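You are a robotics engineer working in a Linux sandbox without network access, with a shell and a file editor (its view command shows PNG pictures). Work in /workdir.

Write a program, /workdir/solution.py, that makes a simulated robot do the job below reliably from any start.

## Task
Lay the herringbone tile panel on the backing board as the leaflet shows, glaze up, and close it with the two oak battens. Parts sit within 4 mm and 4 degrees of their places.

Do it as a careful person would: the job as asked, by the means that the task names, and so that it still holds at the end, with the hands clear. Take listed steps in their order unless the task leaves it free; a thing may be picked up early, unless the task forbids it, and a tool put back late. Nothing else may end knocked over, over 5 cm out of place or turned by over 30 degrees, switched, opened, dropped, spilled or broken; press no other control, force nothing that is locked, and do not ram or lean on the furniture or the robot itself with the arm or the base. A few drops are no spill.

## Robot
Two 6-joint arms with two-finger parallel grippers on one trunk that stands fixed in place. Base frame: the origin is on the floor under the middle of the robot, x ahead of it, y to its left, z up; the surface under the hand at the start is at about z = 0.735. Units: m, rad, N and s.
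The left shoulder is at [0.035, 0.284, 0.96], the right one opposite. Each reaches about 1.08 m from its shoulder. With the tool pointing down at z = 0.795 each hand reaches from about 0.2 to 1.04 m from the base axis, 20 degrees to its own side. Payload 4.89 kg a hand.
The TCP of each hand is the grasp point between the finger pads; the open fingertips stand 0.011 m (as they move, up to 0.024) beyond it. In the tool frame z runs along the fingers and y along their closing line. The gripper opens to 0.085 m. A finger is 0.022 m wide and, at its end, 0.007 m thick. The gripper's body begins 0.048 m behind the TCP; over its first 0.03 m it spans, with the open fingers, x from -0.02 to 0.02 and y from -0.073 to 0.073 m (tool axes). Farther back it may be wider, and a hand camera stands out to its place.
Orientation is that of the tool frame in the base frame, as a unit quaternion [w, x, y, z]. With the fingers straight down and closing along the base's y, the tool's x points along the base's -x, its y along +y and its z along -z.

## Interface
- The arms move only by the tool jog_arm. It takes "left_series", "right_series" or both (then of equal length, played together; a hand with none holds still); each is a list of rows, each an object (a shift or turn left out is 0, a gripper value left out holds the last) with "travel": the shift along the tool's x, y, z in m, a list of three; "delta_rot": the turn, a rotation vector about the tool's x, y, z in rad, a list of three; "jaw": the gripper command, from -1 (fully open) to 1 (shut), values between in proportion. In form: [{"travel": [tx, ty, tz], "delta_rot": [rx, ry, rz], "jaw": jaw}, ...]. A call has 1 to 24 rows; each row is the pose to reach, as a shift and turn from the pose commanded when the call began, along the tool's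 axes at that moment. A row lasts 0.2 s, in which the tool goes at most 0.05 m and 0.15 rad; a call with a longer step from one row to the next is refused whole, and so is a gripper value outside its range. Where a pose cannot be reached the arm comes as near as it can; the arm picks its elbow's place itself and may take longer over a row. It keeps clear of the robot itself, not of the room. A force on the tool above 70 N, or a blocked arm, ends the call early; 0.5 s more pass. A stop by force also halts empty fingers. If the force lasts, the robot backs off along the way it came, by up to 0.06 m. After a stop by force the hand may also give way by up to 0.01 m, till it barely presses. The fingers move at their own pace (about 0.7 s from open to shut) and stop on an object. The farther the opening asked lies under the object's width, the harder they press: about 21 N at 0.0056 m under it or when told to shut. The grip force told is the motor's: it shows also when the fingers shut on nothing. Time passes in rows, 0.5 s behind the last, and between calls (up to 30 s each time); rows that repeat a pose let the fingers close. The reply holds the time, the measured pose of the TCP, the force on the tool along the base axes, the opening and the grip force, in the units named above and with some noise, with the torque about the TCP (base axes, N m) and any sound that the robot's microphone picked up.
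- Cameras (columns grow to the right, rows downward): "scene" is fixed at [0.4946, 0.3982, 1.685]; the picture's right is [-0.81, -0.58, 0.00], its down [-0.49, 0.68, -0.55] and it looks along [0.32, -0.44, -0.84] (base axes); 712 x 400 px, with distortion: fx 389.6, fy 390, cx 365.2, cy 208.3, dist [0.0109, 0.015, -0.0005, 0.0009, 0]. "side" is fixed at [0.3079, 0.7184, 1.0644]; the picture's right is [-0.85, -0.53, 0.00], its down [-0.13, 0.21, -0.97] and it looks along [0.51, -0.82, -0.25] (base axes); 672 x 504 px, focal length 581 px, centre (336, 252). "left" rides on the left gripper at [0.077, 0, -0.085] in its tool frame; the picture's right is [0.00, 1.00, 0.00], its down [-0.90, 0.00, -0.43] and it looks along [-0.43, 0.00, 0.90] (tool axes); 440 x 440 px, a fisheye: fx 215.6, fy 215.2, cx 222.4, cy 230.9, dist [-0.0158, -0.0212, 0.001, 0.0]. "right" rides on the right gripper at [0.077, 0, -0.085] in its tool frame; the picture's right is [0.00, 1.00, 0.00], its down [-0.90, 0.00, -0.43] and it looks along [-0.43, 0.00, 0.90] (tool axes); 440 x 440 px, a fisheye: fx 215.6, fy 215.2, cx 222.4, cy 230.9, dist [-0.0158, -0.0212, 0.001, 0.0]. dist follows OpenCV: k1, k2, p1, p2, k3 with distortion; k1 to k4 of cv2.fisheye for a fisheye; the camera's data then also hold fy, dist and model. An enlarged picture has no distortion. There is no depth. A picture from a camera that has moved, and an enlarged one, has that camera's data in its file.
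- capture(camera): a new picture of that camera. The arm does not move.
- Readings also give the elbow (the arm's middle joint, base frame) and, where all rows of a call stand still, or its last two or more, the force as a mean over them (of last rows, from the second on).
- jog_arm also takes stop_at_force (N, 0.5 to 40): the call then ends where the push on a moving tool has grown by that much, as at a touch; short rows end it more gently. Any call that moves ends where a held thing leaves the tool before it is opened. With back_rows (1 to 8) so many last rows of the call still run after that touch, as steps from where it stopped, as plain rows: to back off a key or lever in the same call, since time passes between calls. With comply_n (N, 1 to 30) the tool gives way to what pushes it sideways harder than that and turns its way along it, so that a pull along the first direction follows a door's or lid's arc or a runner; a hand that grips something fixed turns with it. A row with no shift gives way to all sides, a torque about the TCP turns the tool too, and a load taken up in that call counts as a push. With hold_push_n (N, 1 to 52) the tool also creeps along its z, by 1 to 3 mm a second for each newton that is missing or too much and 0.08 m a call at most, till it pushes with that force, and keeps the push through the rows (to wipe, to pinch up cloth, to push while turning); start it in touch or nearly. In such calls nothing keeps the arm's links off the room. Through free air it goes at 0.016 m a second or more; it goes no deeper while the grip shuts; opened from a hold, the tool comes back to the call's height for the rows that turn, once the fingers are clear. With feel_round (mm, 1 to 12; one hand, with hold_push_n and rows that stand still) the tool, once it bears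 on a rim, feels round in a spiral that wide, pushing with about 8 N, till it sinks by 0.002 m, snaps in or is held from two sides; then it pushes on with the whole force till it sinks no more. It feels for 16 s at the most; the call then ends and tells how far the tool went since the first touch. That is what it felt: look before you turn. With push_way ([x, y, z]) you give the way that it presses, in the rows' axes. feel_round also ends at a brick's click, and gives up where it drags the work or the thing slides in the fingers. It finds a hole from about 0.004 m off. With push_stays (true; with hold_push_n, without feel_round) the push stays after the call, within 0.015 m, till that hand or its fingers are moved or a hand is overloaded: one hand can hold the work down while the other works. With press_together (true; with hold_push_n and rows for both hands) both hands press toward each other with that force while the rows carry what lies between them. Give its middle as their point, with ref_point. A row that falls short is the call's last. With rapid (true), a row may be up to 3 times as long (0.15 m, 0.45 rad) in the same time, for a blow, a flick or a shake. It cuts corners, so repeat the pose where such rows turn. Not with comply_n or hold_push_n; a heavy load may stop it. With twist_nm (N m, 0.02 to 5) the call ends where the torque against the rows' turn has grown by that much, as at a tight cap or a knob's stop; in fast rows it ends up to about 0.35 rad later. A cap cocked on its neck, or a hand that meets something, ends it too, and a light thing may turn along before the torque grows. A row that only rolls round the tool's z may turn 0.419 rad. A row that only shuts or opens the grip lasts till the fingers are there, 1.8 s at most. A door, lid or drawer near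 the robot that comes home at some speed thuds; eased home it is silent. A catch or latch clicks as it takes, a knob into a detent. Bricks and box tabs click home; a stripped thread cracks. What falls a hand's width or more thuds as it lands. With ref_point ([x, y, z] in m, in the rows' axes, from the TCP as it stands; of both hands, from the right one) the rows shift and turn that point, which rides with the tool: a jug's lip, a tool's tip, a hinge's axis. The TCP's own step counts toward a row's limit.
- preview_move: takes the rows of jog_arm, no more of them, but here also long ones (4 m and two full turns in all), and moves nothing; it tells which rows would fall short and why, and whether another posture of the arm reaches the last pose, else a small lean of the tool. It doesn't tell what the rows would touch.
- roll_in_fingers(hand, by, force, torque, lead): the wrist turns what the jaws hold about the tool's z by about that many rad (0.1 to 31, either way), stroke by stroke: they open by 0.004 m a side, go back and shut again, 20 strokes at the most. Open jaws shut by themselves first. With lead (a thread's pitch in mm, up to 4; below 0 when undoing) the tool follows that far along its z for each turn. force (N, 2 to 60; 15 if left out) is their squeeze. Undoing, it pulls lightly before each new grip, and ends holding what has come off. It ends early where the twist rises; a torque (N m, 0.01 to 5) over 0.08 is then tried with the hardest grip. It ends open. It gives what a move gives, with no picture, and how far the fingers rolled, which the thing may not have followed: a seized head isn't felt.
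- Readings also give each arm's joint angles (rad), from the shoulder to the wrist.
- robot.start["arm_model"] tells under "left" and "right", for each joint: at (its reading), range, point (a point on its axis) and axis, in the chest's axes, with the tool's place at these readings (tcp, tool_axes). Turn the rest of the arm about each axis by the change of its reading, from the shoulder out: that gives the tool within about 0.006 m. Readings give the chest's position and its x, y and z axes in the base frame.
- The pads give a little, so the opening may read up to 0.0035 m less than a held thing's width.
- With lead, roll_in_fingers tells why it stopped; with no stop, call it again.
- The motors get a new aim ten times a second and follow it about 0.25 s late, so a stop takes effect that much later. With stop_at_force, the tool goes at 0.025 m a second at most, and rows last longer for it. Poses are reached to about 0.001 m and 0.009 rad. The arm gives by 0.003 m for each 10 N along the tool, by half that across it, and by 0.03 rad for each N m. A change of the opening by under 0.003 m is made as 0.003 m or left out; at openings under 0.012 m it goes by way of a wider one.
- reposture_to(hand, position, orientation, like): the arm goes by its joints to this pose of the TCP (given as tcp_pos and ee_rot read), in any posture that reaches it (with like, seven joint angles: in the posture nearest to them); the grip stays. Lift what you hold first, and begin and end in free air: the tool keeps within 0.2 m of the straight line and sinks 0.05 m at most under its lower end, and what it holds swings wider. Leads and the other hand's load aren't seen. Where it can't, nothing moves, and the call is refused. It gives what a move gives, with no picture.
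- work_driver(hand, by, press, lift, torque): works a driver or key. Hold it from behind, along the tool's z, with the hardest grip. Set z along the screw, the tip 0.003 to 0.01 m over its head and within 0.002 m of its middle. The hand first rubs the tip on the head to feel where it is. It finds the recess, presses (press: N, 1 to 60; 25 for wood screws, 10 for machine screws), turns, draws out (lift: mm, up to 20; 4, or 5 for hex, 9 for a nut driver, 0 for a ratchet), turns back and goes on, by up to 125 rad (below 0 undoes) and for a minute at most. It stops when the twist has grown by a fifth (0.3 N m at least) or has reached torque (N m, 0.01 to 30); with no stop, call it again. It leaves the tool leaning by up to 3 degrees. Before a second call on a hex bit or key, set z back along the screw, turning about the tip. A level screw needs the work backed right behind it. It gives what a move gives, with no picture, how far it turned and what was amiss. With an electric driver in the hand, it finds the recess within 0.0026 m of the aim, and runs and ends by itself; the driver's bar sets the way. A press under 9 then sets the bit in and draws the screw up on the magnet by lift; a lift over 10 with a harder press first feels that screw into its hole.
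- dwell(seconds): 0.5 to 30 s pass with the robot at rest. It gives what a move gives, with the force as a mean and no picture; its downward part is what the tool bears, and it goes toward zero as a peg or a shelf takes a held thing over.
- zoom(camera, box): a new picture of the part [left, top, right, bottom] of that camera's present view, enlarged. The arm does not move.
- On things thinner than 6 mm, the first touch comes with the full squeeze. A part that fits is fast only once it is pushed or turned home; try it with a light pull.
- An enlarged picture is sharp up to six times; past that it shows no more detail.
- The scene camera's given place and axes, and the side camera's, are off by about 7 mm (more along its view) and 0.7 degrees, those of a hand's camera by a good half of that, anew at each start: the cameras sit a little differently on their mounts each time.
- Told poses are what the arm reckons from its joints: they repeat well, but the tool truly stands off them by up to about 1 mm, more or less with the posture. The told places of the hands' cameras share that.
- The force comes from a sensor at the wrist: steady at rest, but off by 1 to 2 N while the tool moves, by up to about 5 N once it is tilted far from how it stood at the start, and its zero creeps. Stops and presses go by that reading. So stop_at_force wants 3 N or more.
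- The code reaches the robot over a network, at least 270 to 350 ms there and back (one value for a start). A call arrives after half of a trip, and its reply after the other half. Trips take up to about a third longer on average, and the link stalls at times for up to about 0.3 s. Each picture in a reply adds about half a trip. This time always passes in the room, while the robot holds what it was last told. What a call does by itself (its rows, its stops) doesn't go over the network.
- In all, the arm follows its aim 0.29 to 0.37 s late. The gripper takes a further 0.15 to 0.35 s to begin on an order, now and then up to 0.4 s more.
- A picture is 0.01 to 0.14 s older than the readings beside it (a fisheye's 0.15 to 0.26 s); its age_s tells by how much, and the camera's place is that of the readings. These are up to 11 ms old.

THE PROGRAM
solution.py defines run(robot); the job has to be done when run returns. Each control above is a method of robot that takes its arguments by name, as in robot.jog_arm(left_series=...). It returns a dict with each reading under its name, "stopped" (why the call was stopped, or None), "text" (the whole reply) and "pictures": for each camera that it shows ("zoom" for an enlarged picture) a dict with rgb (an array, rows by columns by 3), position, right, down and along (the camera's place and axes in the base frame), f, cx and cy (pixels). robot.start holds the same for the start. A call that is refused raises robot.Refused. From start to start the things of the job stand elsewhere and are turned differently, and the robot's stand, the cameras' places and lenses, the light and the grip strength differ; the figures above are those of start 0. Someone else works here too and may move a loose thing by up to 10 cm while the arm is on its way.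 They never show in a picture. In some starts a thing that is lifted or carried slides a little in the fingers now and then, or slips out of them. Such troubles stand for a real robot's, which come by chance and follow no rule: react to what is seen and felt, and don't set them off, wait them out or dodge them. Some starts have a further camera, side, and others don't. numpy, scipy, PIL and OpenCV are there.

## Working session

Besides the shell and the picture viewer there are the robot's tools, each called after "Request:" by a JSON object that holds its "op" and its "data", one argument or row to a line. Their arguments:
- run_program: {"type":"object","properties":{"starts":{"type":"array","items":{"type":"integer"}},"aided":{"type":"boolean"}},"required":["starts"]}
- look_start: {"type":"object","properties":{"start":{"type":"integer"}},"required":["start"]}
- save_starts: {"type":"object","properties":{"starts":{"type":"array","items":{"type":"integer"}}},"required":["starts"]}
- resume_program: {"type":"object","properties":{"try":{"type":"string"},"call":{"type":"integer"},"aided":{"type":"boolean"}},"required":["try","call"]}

Start 0 reads:
clock: 0.0
left_tcp_pos: [0.5247, 0.1978, 1.0097]
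left_ee_rot: [0.0, 0.0, 1.0, 0.0]
left_wrist_force: [0.0, 0.0, 0.0]
left_torque: [0.0, 0.0, 0.0]
left_finger_gap: 0.0851
left_gripper_force: 0.0
left_joint angles: [0.183, 0.066, 0.0, 1.848, 1.915, 1.571, 0.183]
left_elbow: [0.0869, 0.408, 1.3841]
right_tcp_pos: [0.6133, -0.1972, 0.9782]
right_ee_rot: [0.0, 0.0, 1.0, 0.0]
right_wrist_force: [0.0, 0.0, 0.0]
right_torque: [0.0, 0.0, 0.0]
right_finger_gap: 0.0851
right_gripper_force: 0.1
right_joint angles: [0.155, 0.283, 0.0, 1.676, 1.958, 1.571, 0.157]
right_elbow: [0.176, -0.395, 1.368]
chest position: [-0.0, -0.0001, 0.9601]
chest axes: [[1.0, 0.0, 0.0], [0.0, 1.0, 0.0], [0.0, 0.0, 1.0]]
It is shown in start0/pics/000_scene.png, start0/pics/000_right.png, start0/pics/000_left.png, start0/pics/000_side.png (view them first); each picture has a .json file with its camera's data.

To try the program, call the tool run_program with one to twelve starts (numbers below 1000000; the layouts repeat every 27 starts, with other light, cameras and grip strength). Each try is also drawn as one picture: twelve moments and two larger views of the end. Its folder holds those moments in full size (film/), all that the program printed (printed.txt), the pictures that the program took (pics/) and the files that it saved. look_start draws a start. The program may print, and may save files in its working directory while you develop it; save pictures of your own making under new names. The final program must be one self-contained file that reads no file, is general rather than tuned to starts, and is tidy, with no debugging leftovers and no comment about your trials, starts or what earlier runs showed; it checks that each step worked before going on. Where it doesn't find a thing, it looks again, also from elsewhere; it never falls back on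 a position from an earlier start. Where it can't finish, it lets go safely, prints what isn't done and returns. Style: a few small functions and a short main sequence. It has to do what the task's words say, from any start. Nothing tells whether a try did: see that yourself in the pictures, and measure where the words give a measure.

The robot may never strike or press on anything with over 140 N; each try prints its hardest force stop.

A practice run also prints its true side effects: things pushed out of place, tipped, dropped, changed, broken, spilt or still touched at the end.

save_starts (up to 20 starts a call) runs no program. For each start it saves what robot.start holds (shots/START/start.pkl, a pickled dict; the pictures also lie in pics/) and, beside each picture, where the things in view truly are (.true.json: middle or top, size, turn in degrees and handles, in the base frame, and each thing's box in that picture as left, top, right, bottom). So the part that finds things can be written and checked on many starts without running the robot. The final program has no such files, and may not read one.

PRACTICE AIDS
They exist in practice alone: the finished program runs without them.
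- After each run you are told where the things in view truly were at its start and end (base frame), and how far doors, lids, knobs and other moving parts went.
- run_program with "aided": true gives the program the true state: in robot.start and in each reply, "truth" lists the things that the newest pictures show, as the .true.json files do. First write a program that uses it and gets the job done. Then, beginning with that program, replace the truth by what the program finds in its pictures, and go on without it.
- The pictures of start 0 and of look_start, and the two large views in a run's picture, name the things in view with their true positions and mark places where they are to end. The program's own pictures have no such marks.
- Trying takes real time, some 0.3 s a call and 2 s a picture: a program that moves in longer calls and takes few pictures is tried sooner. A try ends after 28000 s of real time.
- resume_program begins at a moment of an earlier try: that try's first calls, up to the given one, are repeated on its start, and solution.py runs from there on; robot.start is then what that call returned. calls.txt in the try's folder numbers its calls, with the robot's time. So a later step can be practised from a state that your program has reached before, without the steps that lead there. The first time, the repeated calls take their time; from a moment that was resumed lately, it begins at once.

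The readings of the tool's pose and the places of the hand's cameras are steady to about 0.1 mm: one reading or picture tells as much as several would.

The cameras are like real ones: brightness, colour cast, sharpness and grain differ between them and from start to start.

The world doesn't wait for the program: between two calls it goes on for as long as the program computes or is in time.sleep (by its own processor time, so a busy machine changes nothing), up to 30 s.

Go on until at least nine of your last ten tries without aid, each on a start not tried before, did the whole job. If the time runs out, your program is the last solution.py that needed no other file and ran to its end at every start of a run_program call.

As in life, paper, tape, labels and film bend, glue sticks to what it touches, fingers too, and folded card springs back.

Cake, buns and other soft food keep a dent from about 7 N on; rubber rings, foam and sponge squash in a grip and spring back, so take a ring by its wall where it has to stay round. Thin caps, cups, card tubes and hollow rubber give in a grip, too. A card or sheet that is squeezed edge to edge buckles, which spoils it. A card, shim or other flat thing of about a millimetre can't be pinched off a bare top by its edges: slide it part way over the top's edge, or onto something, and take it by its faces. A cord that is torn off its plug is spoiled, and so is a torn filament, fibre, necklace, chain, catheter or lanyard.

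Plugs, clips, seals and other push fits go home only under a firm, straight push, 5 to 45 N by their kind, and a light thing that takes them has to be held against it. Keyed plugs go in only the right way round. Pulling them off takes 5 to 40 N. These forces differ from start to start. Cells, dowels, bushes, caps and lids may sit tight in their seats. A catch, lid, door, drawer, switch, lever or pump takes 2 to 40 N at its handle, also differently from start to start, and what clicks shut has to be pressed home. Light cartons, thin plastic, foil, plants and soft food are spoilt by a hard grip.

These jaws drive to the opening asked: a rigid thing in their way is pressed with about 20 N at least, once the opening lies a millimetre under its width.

```bash
cd /workdir; ls -laR . | head -50; for f in start0/pics/*.json; do echo $f; cat $f; echo; done; nproc; free -g; python3 -V; pip list 2>/dev/null
```

```text
.:
total 16
drwxr-xr-x  4 agent agent 4096 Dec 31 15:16 .
drwxr-xr-x 22 root  root  4096 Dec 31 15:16 ..
drwxr-xr-x  2 agent agent 4096 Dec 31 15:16 pics
drwxr-xr-x  3 agent agent 4096 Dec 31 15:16 start0

./pics:
total 8
drwxr-xr-x 2 agent agent 4096 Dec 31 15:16 .
drwxr-xr-x 4 agent agent 4096 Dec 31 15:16 ..

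./start0:
total 12
drwxr-xr-x 3 agent agent 4096 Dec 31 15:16 .
drwxr-xr-x 4 agent agent 4096 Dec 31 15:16 ..
drwxr-xr-x 2 agent agent 4096 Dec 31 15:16 pics

./start0/pics:
total 1484
drwxr-xr-x 2 agent agent   4096 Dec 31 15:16 .
drwxr-xr-x 3 agent agent   4096 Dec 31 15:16 ..
-rw-r--r-- 1 agent agent    266 Jan  1  1970 000_left.json
-rw-r--r-- 1 agent agent 269869 Jan  1  1970 000_left.png
-rw-r--r-- 1 agent agent    268 Jan  1  1970 000_right.json
-rw-r--r-- 1 agent agent 251963 Jan  1  1970 000_right.png
-rw-r--r-- 1 agent agent    272 Jan  1  1970 000_scene.json
-rw-r--r-- 1 agent agent 417534 Jan  1  1970 000_scene.png
-rw-r--r-- 1 agent agent    198 Jan  1  1970 000_side.json
-rw-r--r-- 1 agent agent 550855 Jan  1  1970 000_side.png
start0/pics/000_left.json
{"position": [0.4469, 0.1973, 1.0953], "right": [0.0004, 1.0, -0.0009], "down": [0.9024, -0.0, 0.4309], "along": [0.4309, -0.001, -0.9024], "f": 215.6, "cx": 222.4, "cy": 230.9, "fy": 215.2, "dist": [-0.0158, -0.0212, 0.001, 0.0], "model": "fisheye", "age_s": 0.185}
start0/pics/000_right.json
{"position": [0.5374, -0.196, 1.0637], "right": [0.0012, 1.0, -0.0014], "down": [0.902, -0.0006, 0.4317], "along": [0.4317, -0.0018, -0.902], "f": 215.6, "cx": 222.4, "cy": 230.9, "fy": 215.2, "dist": [-0.0158, -0.0212, 0.001, 0.0], "model": "fisheye", "age_s": 0.202}
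start0/pics/000_scene.json
{"position": [0.4946, 0.3982, 1.685], "right": [-0.8122, -0.5834, 0.0], "down": [-0.4885, 0.68, -0.5468], "along": [0.319, -0.4441, -0.8373], "f": 389.6, "cx": 365.2, "cy": 208.3, "fy": 390.0, "dist": [0.0109, 0.015, -0.0005, 0.0009, 0], "model": "radial", "age_s": 0.075}
start0/pics/000_side.json
{"position": [0.3079, 0.7184, 1.0644], "right": [-0.8472, -0.5312, 0.0], "down": [-0.1307, 0.2084, -0.9693], "along": [0.5149, -0.8212, -0.246], "f": 580.7, "cx": 336.0, "cy": 252.0, "age_s": 0.089}
2
               total        used        free      shared  buff/cache   available
Mem:               3           0           3           0           0           3
Swap:              0           0           0
Python 3.13.15
```

View /workdir/start0/pics/000_scene.png

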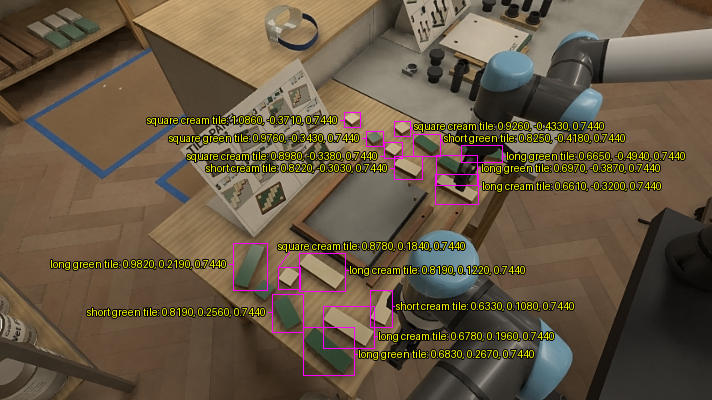

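View /workdir/start0/pics/000_right.png

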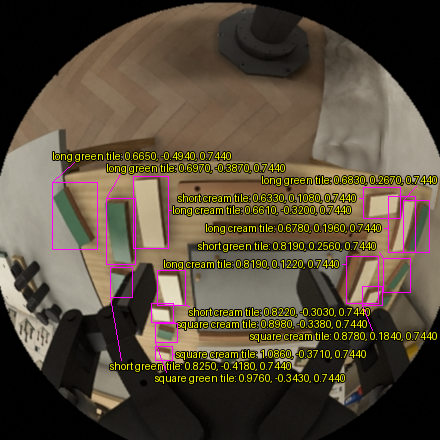

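View /workdir/start0/pics/000_left.png

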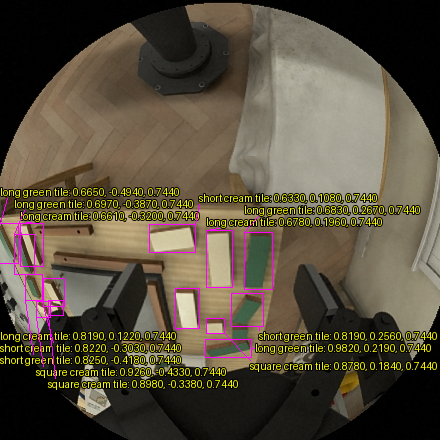

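View /workdir/start0/pics/000_side.png

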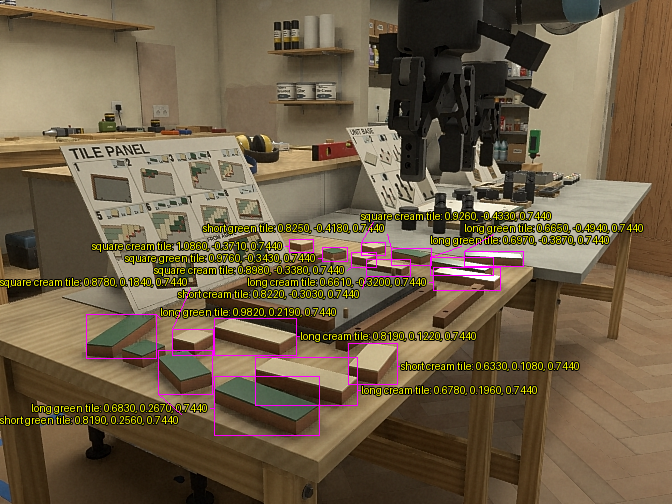

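Request:
{"op": "save_starts", "data": {
  "starts": [0,1,2,3,4,5,6,7,8,9,10,11,12,13]
}}

```text
shots/0: start.pkl, pics/000_scene.true.json, pics/000_right.true.json, pics/000_left.true.json, pics/000_side.true.json
shots/1: start.pkl, pics/000_scene.true.json, pics/000_right.true.json, pics/000_left.true.json, pics/000_side.true.json
shots/2: start.pkl, pics/000_scene.true.json, pics/000_right.true.json, pics/000_left.true.json, pics/000_side.true.json
shots/3: start.pkl, pics/000_scene.true.json, pics/000_right.true.json, pics/000_left.true.json, pics/000_side.true.json
shots/4: start.pkl, pics/000_scene.true.json, pics/000_right.true.json, pics/000_left.true.json, pics/000_side.true.json
shots/5: start.pkl, pics/000_scene.true.json, pics/000_right.true.json, pics/000_left.true.json, pics/000_side.true.json
shots/6: start.pkl, pics/000_scene.true.json, pics/000_right.true.json, pics/000_left.true.json, pics/000_side.true.json
shots/7: start.pkl, pics/000_scene.true.json, pics/000_right.true.json, pics/000_left.true.json, pics/000_side.true.json
shots/8: start.pkl, pics/000_scene.true.json, pics/000_right.true.json, pics/000_left.true.json, pics/000_side.true.json
shots/9: start.pkl, pics/000_scene.true.json, pics/000_right.true.json, pics/000_left.true.json, pics/000_side.true.json
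shots/10: start.pkl, pics/000_scene.true.json, pics/000_right.true.json, pics/000_left.true.json, pics/000_side.true.json
shots/11: start.pkl, pics/000_scene.true.json, pics/000_right.true.json, pics/000_left.true.json, pics/000_side.true.json
shots/12: start.pkl, pics/000_scene.true.json, pics/000_right.true.json, pics/000_left.true.json, pics/000_side.true.json
shots/13: start.pkl, pics/000_scene.true.json, pics/000_right.true.json, pics/000_left.true.json, pics/000_side.true.json
```

Request:
{"op": "look_start", "data": {
  "start": 1
}}

```text
clock: 0.0
left_tcp_pos: [0.6118, 0.4098, 0.9918]
left_ee_rot: [0.0, 0.0, 1.0, 0.0]
left_wrist_force: [0.0, 0.0, 0.0]
left_torque: [0.0, 0.0, 0.0]
left_finger_gap: 0.0852
left_gripper_force: 0.1
left_joint angles: [-0.227, 0.168, 0.0, 1.782, 1.95, 1.571, -0.227]
left_elbow: [0.131, 0.4288, 1.3789]
right_tcp_pos: [0.5588, -0.0432, 1.0689]
right_ee_rot: [0.0, 0.001, 1.0, 0.0]
right_wrist_force: [0.0, 0.0, 0.0]
right_torque: [0.0, 0.0, 0.0]
right_finger_gap: 0.0852
right_gripper_force: 0.0
right_joint angles: [0.431, 0.293, 0.0, 1.421, 1.714, 1.571, 0.433]
right_elbow: [0.1691, -0.362, 1.3669]
chest position: [-0.0001, -0.0, 0.9598]
chest axes: [[1.0, 0.0, 0.0], [0.0, 1.0, 0.0], [0.0, 0.0, 1.0]]
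pictures: runs/002_start1/pics/000_scene.png, runs/002_start1/pics/000_right.png, runs/002_start1/pics/000_left.png, runs/002_start1/pics/000_side.png
```

```bash
cd /workdir; ls -R shots/0 runs; cat shots/0/pics/000_scene.true.json; echo; python3 -c "
import pickle
d=pickle.load(open('shots/0/start.pkl','rb'))
for k,v in d.items():
    if k=='pictures':
        for c,p in v.items(): print(c,{a:(b.shape if a=='rgb' else b) for a,b in p.items()})
    else: print(k,repr(v))
"; python3 -c "
import numpy, scipy, cv2, PIL; print(numpy.__version__, scipy.__version__, cv2.__version__, PIL.__version__)
import pkgutil; print([m.name for m in pkgutil.iter_modules() if 'site-packages' in str(m.module_finder)])"
```

```text
runs:
002_start1

runs/002_start1:
pics

runs/002_start1/pics:
000_left.json
000_left.png
000_right.json
000_right.png
000_scene.json
000_scene.png
000_side.json
000_side.png

shots/0:
pics
start.pkl

shots/0/pics:
000_left.json
000_left.png
000_left.true.json
000_right.json
000_right.png
000_right.true.json
000_scene.json
000_scene.png
000_scene.true.json
000_side.json
000_side.png
000_side.true.json
{"time_s": 0.0, "things": [{"name": "long cream tile", "centre": [0.819, 0.122, 0.744], "size": [0.119, 0.039, 0.018], "yaw": 1.0, "tilt": 0, "foot_top_z": [0.735, 0.753], "box": [299, 253, 345, 291]}, {"name": "long cream tile", "centre": [0.661, -0.32, 0.744], "size": [0.119, 0.039, 0.018], "yaw": 0.0, "tilt": 0, "foot_top_z": [0.735, 0.753], "box": [435, 174, 478, 204]}, {"name": "long cream tile", "centre": [0.678, 0.196, 0.744], "size": [0.119, 0.039, 0.018], "yaw": 4.0, "tilt": 0, "foot_top_z": [0.735, 0.753], "box": [323, 306, 374, 348]}, {"name": "long green tile", "centre": [0.697, -0.387, 0.744], "size": [0.119, 0.039, 0.018], "yaw": -5.0, "tilt": 0, "foot_top_z":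 [0.735, 0.753], "box": [436, 155, 477, 185]}, {"name": "long green tile", "centre": [0.683, 0.267, 0.744], "size": [0.119, 0.039, 0.018], "yaw": -3.0, "tilt": 0, "foot_top_z": [0.735, 0.753], "box": [303, 327, 354, 375]}, {"name": "long green tile", "centre": [0.665, -0.494, 0.744], "size": [0.119, 0.039, 0.018], "yaw": 21.0, "tilt": 0, "foot_top_z": [0.735, 0.753], "box": [461, 145, 502, 162]}, {"name": "long green tile", "centre": [0.982, 0.219, 0.744], "size": [0.119, 0.039, 0.018], "yaw": -69.0, "tilt": 0, "foot_top_z": [0.735, 0.753], "box": [233, 243, 267, 290]}, {"name": "short cream tile", "centre": [0.822, -0.303, 0.744], "size": [0.079, 0.039, 0.018], "yaw": 1.0, "tilt": 0, "foot_top_z": [0.735, 0.753], "box": [394, 156, 422, 179]}, {"name": "short cream tile", "centre": [0.633, 0.108, 0.744], "size": [0.079, 0.039, 0.018], "yaw": -81.0, "tilt": 0, "foot_top_z": [0.735, 0.753], "box": [370, 290, 392, 327]}, {"name": "short green tile", "centre": [0.825, -0.418, 0.744], "size": [0.079, 0.039, 0.018], "yaw": -10.0, "tilt": 0, "foot_top_z": [0.735, 0.753], "box": [413, 134, 440, 156]}, {"name": "short green tile", "centre": [0.819, 0.256, 0.744], "size": [0.079, 0.039, 0.018], "yaw": -23.0, "tilt": 0, "foot_top_z": [0.735, 0.753], "box": [272, 294, 303, 332]}, {"name": "square cream tile", "centre": [1.086, -0.371, 0.744], "size": [0.039, 0.039, 0.018], "yaw": -100.0, "tilt": 0, "foot_top_z": [0.735, 0.753], "box": [344, 112, 360, 127]}, {"name": "square cream tile", "centre": [0.926, -0.433, 0.744], "size": [0.039, 0.039, 0.018], "yaw": -105.0, "tilt": 0, "foot_top_z": [0.735, 0.753], "box": [394, 121, 410, 136]}, {"name": "square cream tile", "centre": [0.898, -0.338, 0.744], "size": [0.039, 0.039, 0.018], "yaw": -94.0, "tilt": 0, "foot_top_z": [0.735, 0.753],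 "box": [384, 142, 402, 158]}, {"name": "square cream tile", "centre": [0.878, 0.184, 0.744], "size": [0.039, 0.039, 0.018], "yaw": 4.0, "tilt": 0, "foot_top_z": [0.735, 0.753], "box": [278, 267, 300, 289]}, {"name": "square green tile", "centre": [0.976, -0.343, 0.744], "size": [0.039, 0.039, 0.018], "yaw": 71.0, "tilt": 0, "foot_top_z": [0.735, 0.753], "box": [366, 131, 383, 146]}]}
stopped None
text 'clock: 0.0\nleft_tcp_pos: [0.5247, 0.1978, 1.0097]\nleft_ee_rot: [0.0, 0.0, 1.0, 0.0]\nleft_wrist_force: [0.0, 0.0, 0.0]\nleft_torque: [0.0, 0.0, 0.0]\nleft_finger_gap: 0.0851\nleft_gripper_force: 0.0\nleft_joint angles: [0.183, 0.066, 0.0, 1.848, 1.915, 1.571, 0.183]\nleft_elbow: [0.0869, 0.408, 1.3841]\nright_tcp_pos: [0.6133, -0.1972, 0.9782]\nright_ee_rot: [0.0, 0.0, 1.0, 0.0]\nright_wrist_force: [0.0, 0.0, 0.0]\nright_torque: [0.0, 0.0, 0.0]\nright_finger_gap: 0.0851\nright_gripper_force: 0.1\nright_joint angles: [0.155, 0.283, 0.0, 1.676, 1.958, 1.571, 0.157]\nright_elbow: [0.176, -0.395, 1.368]\nchest position: [-0.0, -0.0001, 0.9601]\nchest axes: [[1.0, 0.0, 0.0], [0.0, 1.0, 0.0], [0.0, 0.0, 1.0]]'
clock 0.0
left_tcp_pos [0.5247, 0.1978, 1.0097]
left_ee_rot [0.0, 0.0, 1.0, 0.0]
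left_wrist_force [0.0, 0.0, 0.0]
left_torque [0.0, 0.0, 0.0]
left_finger_gap 0.0851
left_gripper_force 0.0
left_joint angles [0.183, 0.066, 0.0, 1.848, 1.915, 1.571, 0.183]
left_elbow [0.0869, 0.408, 1.3841]
right_tcp_pos [0.6133, -0.1972, 0.9782]
right_ee_rot [0.0, 0.0, 1.0, 0.0]
right_wrist_force [0.0, 0.0, 0.0]
right_torque [0.0, 0.0, 0.0]
right_finger_gap 0.0851
right_gripper_force 0.1
right_joint angles [0.155, 0.283, 0.0, 1.676, 1.958, 1.571, 0.157]
right_elbow [0.176, -0.395, 1.368]
chest position [-0.0, -0.0001, 0.9601]
chest axes [[1.0, 0.0, 0.0], [0.0, 1.0, 0.0], [0.0, 0.0, 1.0]]
scene {'position': array([0.4946, 0.3982, 1.685 ]), 'right': array([-0.8122, -0.5834,  0.    ]), 'down': array([-0.4885,  0.68  , -0.5468]), 'along': array([ 0.319 , -0.4441, -0.8373]), 'f': 389.6, 'cx': 365.2, 'cy': 208.3, 'fy': 390.0, 'dist': array([ 0.0109,  0.015 , -0.0005,  0.0009,  0.    ]), 'model': 'radial', 'age_s': 0.075, 'rgb': (400, 712, 3)}
right {'position': array([ 0.5374, -0.196 ,  1.0637]), 'right': array([ 0.0012,  1.    , -0.0014]), 'down': array([ 9.020e-01, -6.000e-04,  4.317e-01]), 'along': array([ 0.4317, -0.0018, -0.902 ]), 'f': 215.6, 'cx': 222.4, 'cy': 230.9, 'fy': 215.2, 'dist': array([-0.0158, -0.0212,  0.001 ,  0.    ]), 'model': 'fisheye', 'age_s': 0.202, 'rgb': (440, 440, 3)}
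left {'position': array([0.4469, 0.1973, 1.0953]), 'right': array([ 4.e-04,  1.e+00, -9.e-04]), 'down': array([ 0.9024, -0.    ,  0.4309]), 'along': array([ 0.4309, -0.001 , -0.9024]), 'f': 215.6, 'cx': 222.4, 'cy': 230.9, 'fy': 215.2, 'dist': array([-0.0158, -0.0212,  0.001 ,  0.    ]), 'model': 'fisheye', 'age_s': 0.185, 'rgb': (440, 440, 3)}
side {'position': array([0.3079, 0.7184, 1.0644]), 'right': array([-0.8472, -0.5312,  0.    ]), 'down': array([-0.1307,  0.2084, -0.9693]), 'along': array([ 0.5149, -0.8212, -0.246 ]), 'f': 580.7, 'cx': 336.0, 'cy': 252.0, 'age_s': 0.089, 'rgb': (504, 672, 3)}
arm_model {'left': {'at': [0.18291, 0.0665, 0.0, 1.84795, 1.91393, 1.57115, 0.18309], 'range': [[-2.96706, 2.96706], [-1.65806, 1.95477], [0.0, 0.0], [0.03491, 2.86234], [-1.15192, 4.76475], [-2.96706, 2.96706], [-3.05433, 3.05433]], 'point': [[0.06, 0.42, 0.0], [0.0349, 0.2843, 0.0], [0.0349, 0.2843, 0.0], [0.0865, 0.408, 0.4241], [0.4494, 0.3408, 0.292], [0.4263, 0.216, 0.292], [0.5246, 0.1978, 0.1919]], 'axis': [[0.0, 0.0, -1.0], [0.1819, 0.9833, 0.0], [0.0, 0.0, 0.0], [0.1819, 0.9833, 0.0], [-0.1819, -0.9833, 0.0], [0.9833, -0.1819, -0.0005], [0.0004, -0.0004, 1.0]], 'slides': [False, False, False, False, False, False, False], 'tcp': [0.5246, 0.1979, 0.0499], 'tool_axes': [[-1.0, -0.0002, 0.0004], [-0.0002, 1.0, 0.0004], [-0.0004, 0.0004, -1.0]]}, 'right': {'at': [0.15603, 0.28222, 0.0, 1.67587, 1.95826, 1.57062, 0.15656], 'range': [[-2.96706, 2.96706], [-1.65806, 1.95477], [0.0, 0.0], [0.03491, 2.86234], [-1.15192, 4.76475], [-2.96706, 2.96706], [-3.05433, 3.05433]], 'point': [[0.06, -0.42, 0.0], [0.0386, -0.2837, 0.0], [0.0386, -0.2837, 0.0], [0.1758, -0.3947, 0.4082], [0.5344, -0.3383, 0.2601], [0.5147, -0.2128, 0.2601], [0.6135, -0.1973, 0.1602]], 'axis': [[0.0, 0.0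, 1.0], [-0.1554, 0.9879, 0.0], [0.0, 0.0, 0.0], [-0.1554, 0.9879, 0.0], [0.1554, -0.9879, 0.0], [-0.9879, -0.1554, -0.0002], [0.0002, 0.0001, -1.0]], 'slides': [False, False, False, False, False, False, False], 'tcp': [0.6135, -0.1972, 0.0181], 'tool_axes': [[-1.0, 0.0004, -0.0002], [0.0004, 1.0, 0.0001], [0.0002, 0.0001, -1.0]]}}
2.3.5 1.16.1 4.12.0 12.3.0
['OpenGL', 'PIL', 'absl', 'etils', 'fsspec', 'glfw', 'importlib_resources', 'mujoco', 'numpy', 'scipy', 'typing_extensions', 'zipp']
```

View /workdir/runs/002_start1/pics/000_scene.png

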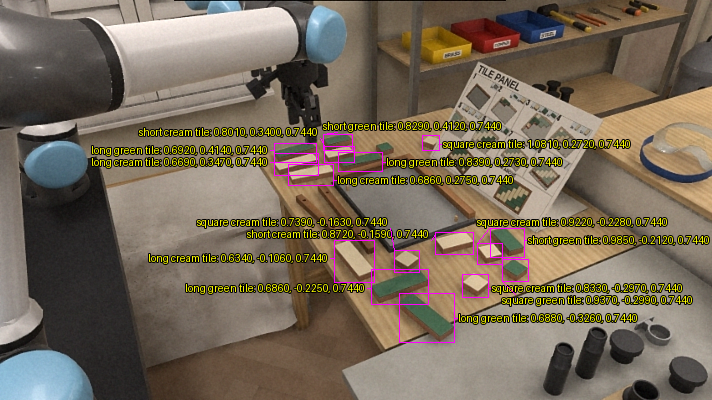

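View /workdir/shots/0/pics/000_side.png

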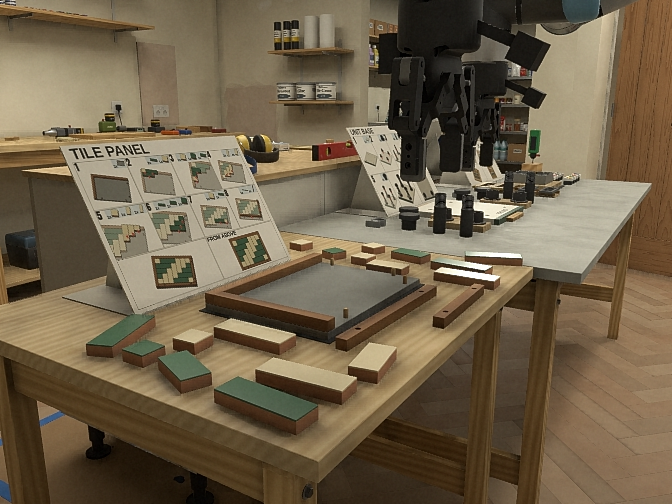

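Request:
{"op": "save_starts", "data": {
  "starts": [14,15,16,17,18,19,20,21,22,23,24,25,26,27,28,29]
}}

```text
shots/14: start.pkl, pics/000_scene.true.json, pics/000_right.true.json, pics/000_left.true.json, pics/000_side.true.json
shots/15: start.pkl, pics/000_scene.true.json, pics/000_right.true.json, pics/000_left.true.json, pics/000_side.true.json
shots/16: start.pkl, pics/000_scene.true.json, pics/000_right.true.json, pics/000_left.true.json, pics/000_side.true.json
shots/17: start.pkl, pics/000_scene.true.json, pics/000_right.true.json, pics/000_left.true.json, pics/000_side.true.json
shots/18: start.pkl, pics/000_scene.true.json, pics/000_right.true.json, pics/000_left.true.json, pics/000_side.true.json
shots/19: start.pkl, pics/000_scene.true.json, pics/000_right.true.json, pics/000_left.true.json, pics/000_side.true.json
shots/20: start.pkl, pics/000_scene.true.json, pics/000_right.true.json, pics/000_left.true.json, pics/000_side.true.json
shots/21: start.pkl, pics/000_scene.true.json, pics/000_right.true.json, pics/000_left.true.json, pics/000_side.true.json
shots/22: start.pkl, pics/000_scene.true.json, pics/000_right.true.json, pics/000_left.true.json, pics/000_side.true.json
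shots/23: start.pkl, pics/000_scene.true.json, pics/000_right.true.json, pics/000_left.true.json, pics/000_side.true.json
shots/24: start.pkl, pics/000_scene.true.json, pics/000_right.true.json, pics/000_left.true.json, pics/000_side.true.json
shots/25: start.pkl, pics/000_scene.true.json, pics/000_right.true.json, pics/000_left.true.json, pics/000_side.true.json
shots/26: start.pkl, pics/000_scene.true.json, pics/000_right.true.json, pics/000_left.true.json, pics/000_side.true.json
shots/27: start.pkl, pics/000_scene.true.json, pics/000_right.true.json, pics/000_left.true.json, pics/000_side.true.json
shots/28: start.pkl, pics/000_scene.true.json, pics/000_right.true.json, pics/000_left.true.json, pics/000_side.true.json
shots/29: start.pkl, pics/000_scene.true.json, pics/000_right.true.json, pics/000_left.true.json, pics/000_side.true.json
```

```bash
cd /workdir; mkdir -p v; cat > mont.py <<'EOF'
import sys, cv2, numpy as np
def mont(files, cols, out, scale=1.0, labels=None):
    ims=[cv2.imread(f) if isinstance(f,str) else f for f in files]
    h=max(i.shape[0] for i in ims if i is not None); w=max(i.shape[1] for i in ims if i is not None)
    rows=(len(ims)+cols-1)//cols
    M=np.zeros((rows*h,cols*w,3),np.uint8)
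    for k,i in enumerate(ims):
        if i is None: continue
        if i.ndim==2: i=cv2.cvtColor(i,cv2.COLOR_GRAY2BGR)
        i=i.copy()
        if labels: cv2.putText(i,str(labels[k]),(5,20),0,0.6,(0,255,255),2)
        M[k//cols*h:k//cols*h+i.shape[0],k%cols*w:k%cols*w+i.shape[1]]=i
    if scale!=1: M=cv2.resize(M,None,fx=scale,fy=scale,interpolation=cv2.INTER_AREA if scale<1 else cv2.INTER_CUBIC)
    cv2.imwrite(out,M)
EOF
python3 -c "
from mont import *
mont([f'shots/{i}/pics/000_scene.png' for i in range(12)],3,'v/scenes.png',0.9,list(range(12)))
import json,glob,collections,pickle
for i in range(14):
    names=collections.Counter()
    seen={}
    for f in glob.glob(f'shots/{i}/pics/*.true.json'):
        for t in json.load(open(f))['things']:
            seen[(t['name'],tuple(t['centre']))]=t
    d=pickle.load(open(f'shots/{i}/start.pkl','rb'))
    print(i,sorted(collections.Counter(k[0] for k in seen).items()), set(t['tilt'] for t in seen.values()), set(tuple(t['foot_top_z']) for t in seen.values()), d['pictures']['scene']['position'], d['chest position'])
"
```

```text
0 [('long cream tile', 3), ('long green tile', 4), ('short cream tile', 2), ('short green tile', 2), ('square cream tile', 4), ('square green tile', 1)] {0} {(0.735, 0.753)} [0.4946 0.3982 1.685 ] [-0.0, -0.0001, 0.9601]
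1 [('long cream tile', 3), ('long green tile', 4), ('short cream tile', 2), ('short green tile', 2), ('square cream tile', 4), ('square green tile', 1)] {0} {(0.735, 0.753)} [ 0.2392 -0.9506  1.5794] [-0.0001, -0.0, 0.9598]
2 [('long cream tile', 3), ('long green tile', 4), ('short cream tile', 2), ('short green tile', 2), ('square cream tile', 4), ('square green tile', 1)] {0} {(0.735, 0.753)} [ 0.5221 -0.6165  1.6581] [-0.0001, 0.0001, 0.9599]
3 [('long cream tile', 3), ('long green tile', 4), ('short cream tile', 2), ('short green tile', 2), ('square cream tile', 4), ('square green tile', 1)] {0} {(0.735, 0.753)} [ 0.637  -0.8544  1.4362] [-0.0001, -0.0002, 0.9599]
4 [('long cream tile', 3), ('long green tile', 4), ('short cream tile', 2), ('short green tile', 2), ('square cream tile', 4), ('square green tile', 1)] {0} {(0.735, 0.753)} [ 0.1838 -1.1097  1.5557] [-0.0, 0.0, 0.9599]
5 [('long cream tile', 3), ('long green tile', 4), ('short cream tile', 2), ('short green tile', 2), ('square cream tile', 4), ('square green tile', 1)] {0} {(0.735, 0.753)} [ 0.4886 -0.8208  1.3993] [0.0001, 0.0, 0.9601]
6 [('long cream tile', 3), ('long green tile', 4), ('short cream tile', 2), ('short green tile', 2), ('square cream tile', 4), ('square green tile', 1)] {0} {(0.735, 0.753)} [ 0.3683 -0.7525  1.4384] [0.0, 0.0, 0.9599]
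7 [('long cream tile', 3), ('long green tile', 4), ('short cream tile', 2), ('short green tile', 2), ('square cream tile', 4), ('square green tile', 1)] {0} {(0.735, 0.753)} [ 0.4367 -0.6868  1.4519] [0.0002, -0.0, 0.9601]
8 [('long cream tile', 3), ('long green tile', 4), ('short cream tile', 2), ('short green tile', 2), ('square cream tile', 4), ('square green tile', 1)] {0} {(0.735, 0.753)} [ 0.6012 -0.6987  1.6912] [-0.0001, 0.0, 0.96]
9 [('long cream tile', 3), ('long green tile', 4), ('short cream tile', 2), ('short green tile', 2), ('square cream tile', 4), ('square green tile', 1)] {0} {(0.735, 0.753)} [ 0.2228 -1.04    1.6552] [-0.0, -0.0001, 0.9599]
10 [('long cream tile', 3), ('long green tile', 4), ('short cream tile', 2), ('short green tile', 2), ('square cream tile', 4), ('square green tile', 1)] {0} {(0.735, 0.753)} [0.2586 0.8566 2.2271] [-0.0001, 0.0001, 0.9601]
11 [('long cream tile', 3), ('long green tile', 4), ('short cream tile', 2), ('short green tile', 2), ('square cream tile', 4), ('square green tile', 1)] {0} {(0.735, 0.753)} [0.602  0.6903 1.5124] [-0.0001, -0.0001, 0.9599]
12 [('long cream tile', 3), ('long green tile', 4), ('short cream tile', 2), ('short green tile', 2), ('square cream tile', 4), ('square green tile', 1)] {0} {(0.735, 0.753)} [ 1.1703 -0.504   1.6057] [0.0002, -0.0002, 0.96]
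13 [('long cream tile', 3), ('long green tile', 4), ('short cream tile', 2), ('short green tile', 2), ('square cream tile', 4), ('square green tile', 1)] {0} {(0.735, 0.753)} [ 0.3404 -0.8087  1.3935] [-0.0002, 0.0001, 0.96]
```

View /workdir/v/scenes.png

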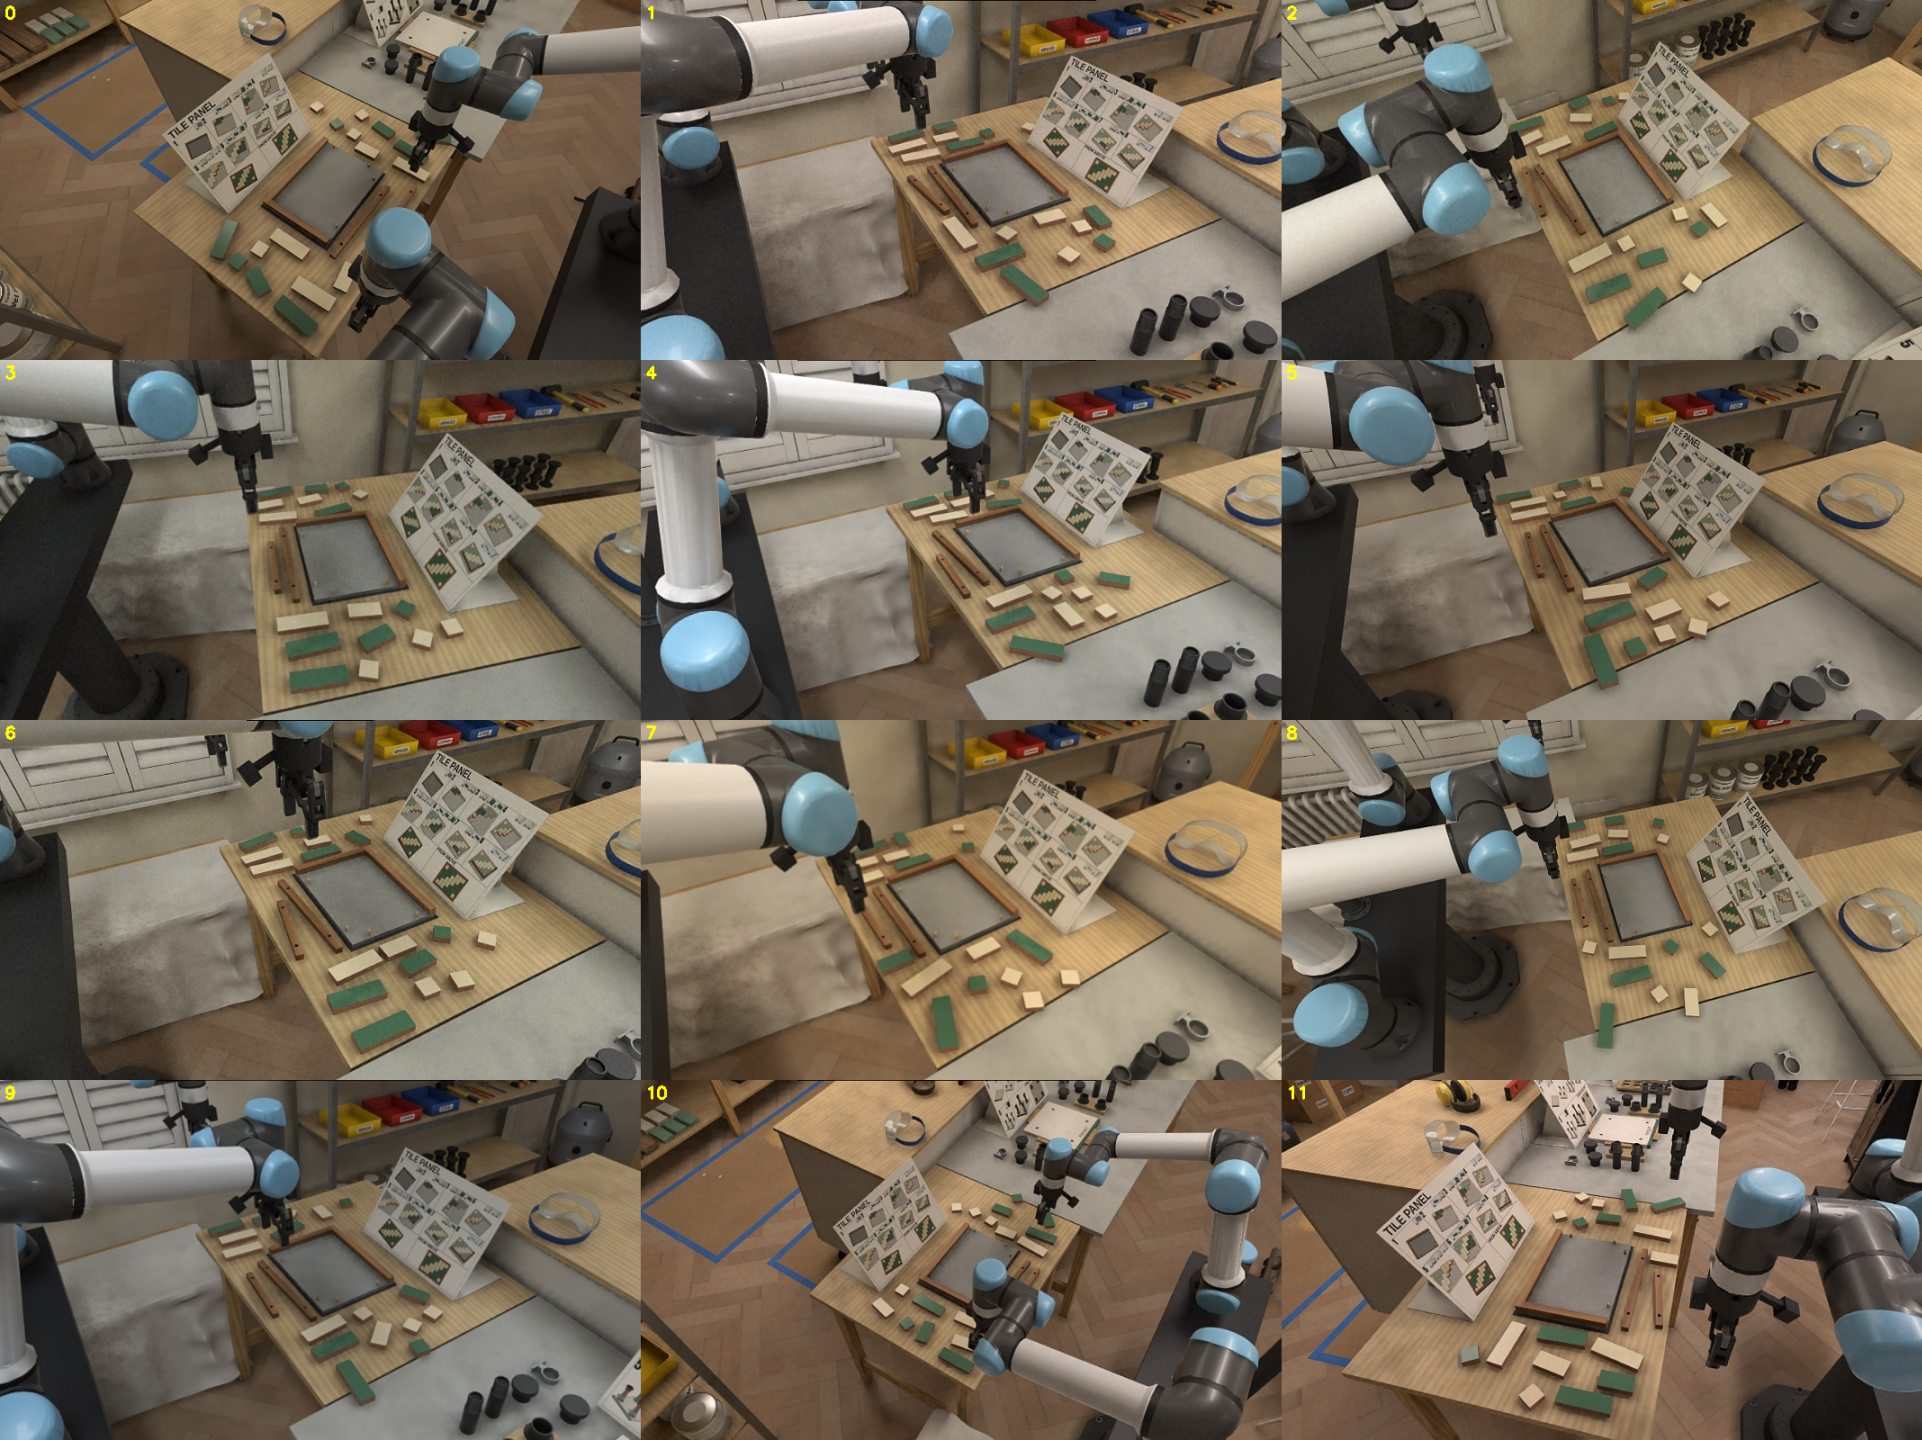

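```bash
cd /workdir; cat > solution.py <<'EOF'
import numpy as np, time
def run(robot):
    print([m for m in dir(robot) if not m.startswith('_')])
    r=robot.zoom(camera='side', box=[50,120,310,320]); print(r['text'], {k:v for k,v in r['pictures']['zoom'].items() if k!='rgb'}, r['pictures']['zoom']['rgb'].shape, r['clock'] if 'clock' in r else None)
    r=robot.zoom(camera='side', box=[190,230,490,360])
    r=robot.zoom(camera='scene', box=[170,50,360,250])
    r=robot.zoom(camera='scene', box=[280,150,460,300])
    r=robot.zoom(camera='right', box=[120,140,340,360]); print(r['text'], {k:v for k,v in r['pictures']['zoom'].items() if k!='rgb'}, r['pictures']['zoom']['rgb'].shape)
    r=robot.jog_arm(right_series=[{'travel':[0,0.04*i,-0.01*i]} for i in range(1,4)])
    print(r['text']); print(r.keys(), r['pictures'].keys())
    r=robot.capture(camera='right'); print(r['text']); print(r.keys())
    r=robot.preview_move(right_series=[{'travel':[-0.5,0,0]}]); print(r)
    r=robot.dwell(seconds=0.5); print(r['text'])
EOF
```

```text
(no output)
```

Request:
{"op": "run_program", "data": {
  "starts": [0],
  "aided": true
}}

```text
start 0: the program ran to its end; ended at 6 s after 9 calls; force stops 0; side effects: none; picture: runs/004_start0/film.png
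truly, at the start (base frame, m): long cream tile middle [0.819, 0.122, 0.744], turned 1.0 degrees; long cream tile middle [0.661, -0.32, 0.744], turned 0.0 degrees; long cream tile middle [0.678, 0.196, 0.744], turned 4.0 degrees; long green tile middle [0.697, -0.387, 0.744], turned -5.0 degrees; long green tile middle [0.683, 0.267, 0.744], turned -3.0 degrees; long green tile middle [0.665, -0.494, 0.744], turned 21.0 degrees; long green tile middle [0.982, 0.219, 0.744], turned -69.0 degrees; short cream tile middle [0.822, -0.303, 0.744], turned 1.0 degrees; short cream tile middle [0.633, 0.108, 0.744], turned -81.0 degrees; short green tile middle [0.825, -0.418, 0.744], turned -10.0 degrees; short green tile middle [0.819, 0.256, 0.744], turned -23.0 degrees; square cream tile middle [1.086, -0.371, 0.744], turned -100.0 degrees; square cream tile middle [0.926, -0.433, 0.744], turned -105.0 degrees; square cream tile middle [0.898, -0.338, 0.744], turned -94.0 degrees; square cream tile middle [0.878, 0.184, 0.744], turned 4.0 degrees; square green tile middle [0.976, -0.343, 0.744], turned 71.0 degrees
truly, at the end (base frame, m): long cream tile middle [0.819, 0.122, 0.744], turned 1.0 degrees; long cream tile middle [0.661, -0.32, 0.744], turned 0.0 degrees; long cream tile middle [0.678, 0.196, 0.744], turned 4.0 degrees; long green tile middle [0.697, -0.387, 0.744], turned -5.0 degrees; long green tile middle [0.683, 0.267, 0.744], turned -3.0 degrees; long green tile middle [0.665, -0.494, 0.744], turned 21.0 degrees; long green tile middle [0.982, 0.219, 0.744], turned -69.0 degrees; short cream tile middle [0.822, -0.303, 0.744], turned 1.0 degrees; short cream tile middle [0.633, 0.108, 0.744], turned -81.0 degrees; short green tile middle [0.825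, -0.418, 0.744], turned -10.0 degrees; short green tile middle [0.819, 0.256, 0.744], turned -23.0 degrees; square cream tile middle [1.086, -0.371, 0.744], turned -100.0 degrees; square cream tile middle [0.926, -0.433, 0.744], turned -105.0 degrees; square cream tile middle [0.898, -0.338, 0.744], turned -94.0 degrees; square cream tile middle [0.878, 0.184, 0.744], turned 4.0 degrees; square green tile middle [0.976, -0.343, 0.744], turned 71.0 degrees
'yaw': -3.0, 'tilt': 0, 'foot_top_z': [0.735, 0.753]}, {'name': 'long green tile', 'centre': [0.665, -0.494, 0.744], 'size': [0.119, 0.039, 0.018], 'yaw': 21.0, 'tilt': 0, 'foot_top_z': [0.735, 0.753]}, {'name': 'long green tile', 'centre': [0.982, 0.219, 0.744], 'size': [0.119, 0.039, 0.018], 'yaw': -69.0, 'tilt': 0, 'foot_top_z': [0.735, 0.753]}, {'name': 'short cream tile', 'centre': [0.822, -0.303, 0.744], 'size': [0.079, 0.039, 0.018], 'yaw': 1.0, 'tilt': 0, 'foot_top_z': [0.735, 0.753]}, {'name': 'short cream tile', 'centre': [0.633, 0.108, 0.744], 'size': [0.079, 0.039, 0.018], 'yaw': -81.0, 'tilt': 0, 'foot_top_z': [0.735, 0.753]}, {'name': 'short green tile', 'centre': [0.825, -0.418, 0.744], 'size': [0.079, 0.039, 0.018], 'yaw': -10.0, 'tilt': 0, 'foot_top_z': [0.735, 0.753]}, {'name': 'short green tile', 'centre': [0.819, 0.256, 0.744], 'size': [0.079, 0.039, 0.018], 'yaw': -23.0, 'tilt': 0, 'foot_top_z': [0.735, 0.753]}, {'name': 'square cream tile', 'centre': [1.086, -0.371, 0.744], 'size': [0.039, 0.039, 0.018], 'yaw': -100.0, 'tilt': 0, 'foot_top_z': [0.735, 0.753]}, {'name': 'square cream tile', 'centre': [0.926, -0.433, 0.744], 'size': [0.039, 0.039, 0.018], 'yaw': -105.0, 'tilt': 0, 'foot_top_z': [0.735, 0.753]}, {'name': 'square cream tile', 'centre': [0.898, -0.338, 0.744], 'size': [0.039, 0.039, 0.018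], 'yaw': -94.0, 'tilt': 0, 'foot_top_z': [0.735, 0.753]}, {'name': 'square cream tile', 'centre': [0.878, 0.184, 0.744], 'size': [0.039, 0.039, 0.018], 'yaw': 4.0, 'tilt': 0, 'foot_top_z': [0.735, 0.753]}, {'name': 'square green tile', 'centre': [0.976, -0.343, 0.744], 'size': [0.039, 0.039, 0.018], 'yaw': 71.0, 'tilt': 0, 'foot_top_z': [0.735, 0.753]}], 'pictures': {}}
clock: 6.3
left_tcp_pos: [0.5247, 0.1977, 1.0097]
left_ee_rot: [0.0, 0.0, 1.0, 0.0]
left_wrist_force: [-0.3, -0.1, 0.1]
left_mean force: [-0.31, -0.02, 0.15]
left_torque: [0.03, -0.05, 0.0]
left_finger_gap: 0.0851
left_gripper_force: 0.1
left_joint angles: [0.183, 0.066, 0.0, 1.848, 1.915, 1.571, 0.183]
left_elbow: [0.0871, 0.408, 1.384]
right_tcp_pos: [0.6133, -0.0774, 1.0086]
right_ee_rot: [0.0, 0.0, 1.0, 0.0]
right_wrist_force: [0.0, 0.1, 0.1]
right_mean force: [-0.08, 0.2, 0.21]
right_torque: [-0.01, -0.02, -0.01]
right_finger_gap: 0.0851
right_gripper_force: 0.1
right_joint angles: [0.347, 0.382, 0.0, 1.456, 1.84, 1.571, 0.347]
right_elbow: [0.2071, -0.3591, 1.354]
chest position: [-0.0, -0.0001, 0.9601]
chest axes: [[1.0, 0.0, 0.0], [0.0, 1.0, 0.0], [0.0, 0.0, 1.0]]
```

```bash
cd /workdir; ls -R runs/004_start0; cut -c1-700 runs/004_start0/printed.txt | grep -v -E "^(left_|chest|right_)" | head -60; cat runs/004_start0/calls.txt
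```

```text
runs/004_start0:
calls.txt
film
film.png
pics
printed.txt
solution.py

runs/004_start0/film:
00_0s.png
01_0s.png
02_0s.png
03_6s.png
04_6s.png
05_6s.png
06_6s.png
07_6s.png
08_6s.png
09_6s.png
10_6s.png
11_6s.png

runs/004_start0/pics:
000_left.json
000_left.png
000_right.json
000_right.png
000_scene.json
000_scene.png
000_side.json
000_side.png
001_zoom.json
001_zoom.png
002_zoom.json
002_zoom.png
003_zoom.json
003_zoom.png
004_zoom.json
004_zoom.png
005_zoom.json
005_zoom.png
007_right.json
007_right.png
['Refused', 'start']
2.52 times; it has an f, cx and cy of its own {'position': array([0.3079, 0.7184, 1.0644]), 'right': array([-0.8472, -0.5312,  0.    ]), 'down': array([-0.1307,  0.2084, -0.9693]), 'along': array([ 0.5149, -0.8212, -0.246 ]), 'f': 1463.4, 'cx': 729.1, 'cy': 332.6, 'age_s': 0.099} (504, 672, 3) None
1.52 times; it has an f, cx and cy of its own {'position': array([ 0.5375, -0.196 ,  1.0637]), 'right': array([ 0.0012,  1.    , -0.0013]), 'down': array([ 9.020e-01, -6.000e-04,  4.317e-01]), 'along': array([ 0.4317, -0.0017, -0.902 ]), 'f': 327.3, 'cx': 200.1, 'cy': 172.2, 'age_s': 0.191} (440, 440, 3)
clock: 4.1
right joints allow a turn about the tool's z of: [2.618, -3.316]
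dict_keys(['stopped', 'text', 'clock', 'left_tcp_pos', 'left_ee_rot', 'left_wrist_force', 'left_torque', 'left_finger_gap', 'left_gripper_force', 'left_joint angles', 'left_elbow', 'right_tcp_pos', 'right_ee_rot', 'right_wrist_force', 'right_torque', 'right_finger_gap', 'right_gripper_force', 'right_joint angles', 'right_elbow', "right joints allow a turn about the tool's z of", 'chest position', 'chest axes', 'truth', 'pictures']) dict_keys([])
taken
dict_keys(['stopped', 'text', 'taken', 'truth', 'pictures'])
{'stopped': None, 'text': 'right hand would fall short: row 1 (row 1: joint 3 at its end (1 is at the shoulder); short by 0.248 m and 0.0 rad; no clear posture reaches the last pose from here)', 'right hand would fall short': 'row 1 (row 1: joint 3 at its end (1 is at the shoulder); short by 0.248 m and 0.0 rad; no clear posture reaches the last pose from here)', 'truth': [{'name': 'long cream tile', 'centre': [0.819, 0.122, 0.744], 'size': [0.119, 0.039, 0.018], 'yaw': 1.0, 'tilt': 0, 'foot_top_z': [0.735, 0.753]}, {'name': 'long cream tile', 'centre': [0.661, -0.32, 0.744], 'size': [0.119, 0.039, 0.018], 'yaw': 0.0, 'tilt': 0, 'foot_top_z': [0.735, 0.753]}, {'name': 'long cream tile', 'cen
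clock: 6.3
1 0.2 s zoom
2 0.8 s zoom
3 1.3 s zoom
4 1.8 s zoom
5 2.4 s zoom
6 4.1 s jog_arm
7 4.5 s capture
8 5.0 s preview_move
9 6.3 s dwell
```

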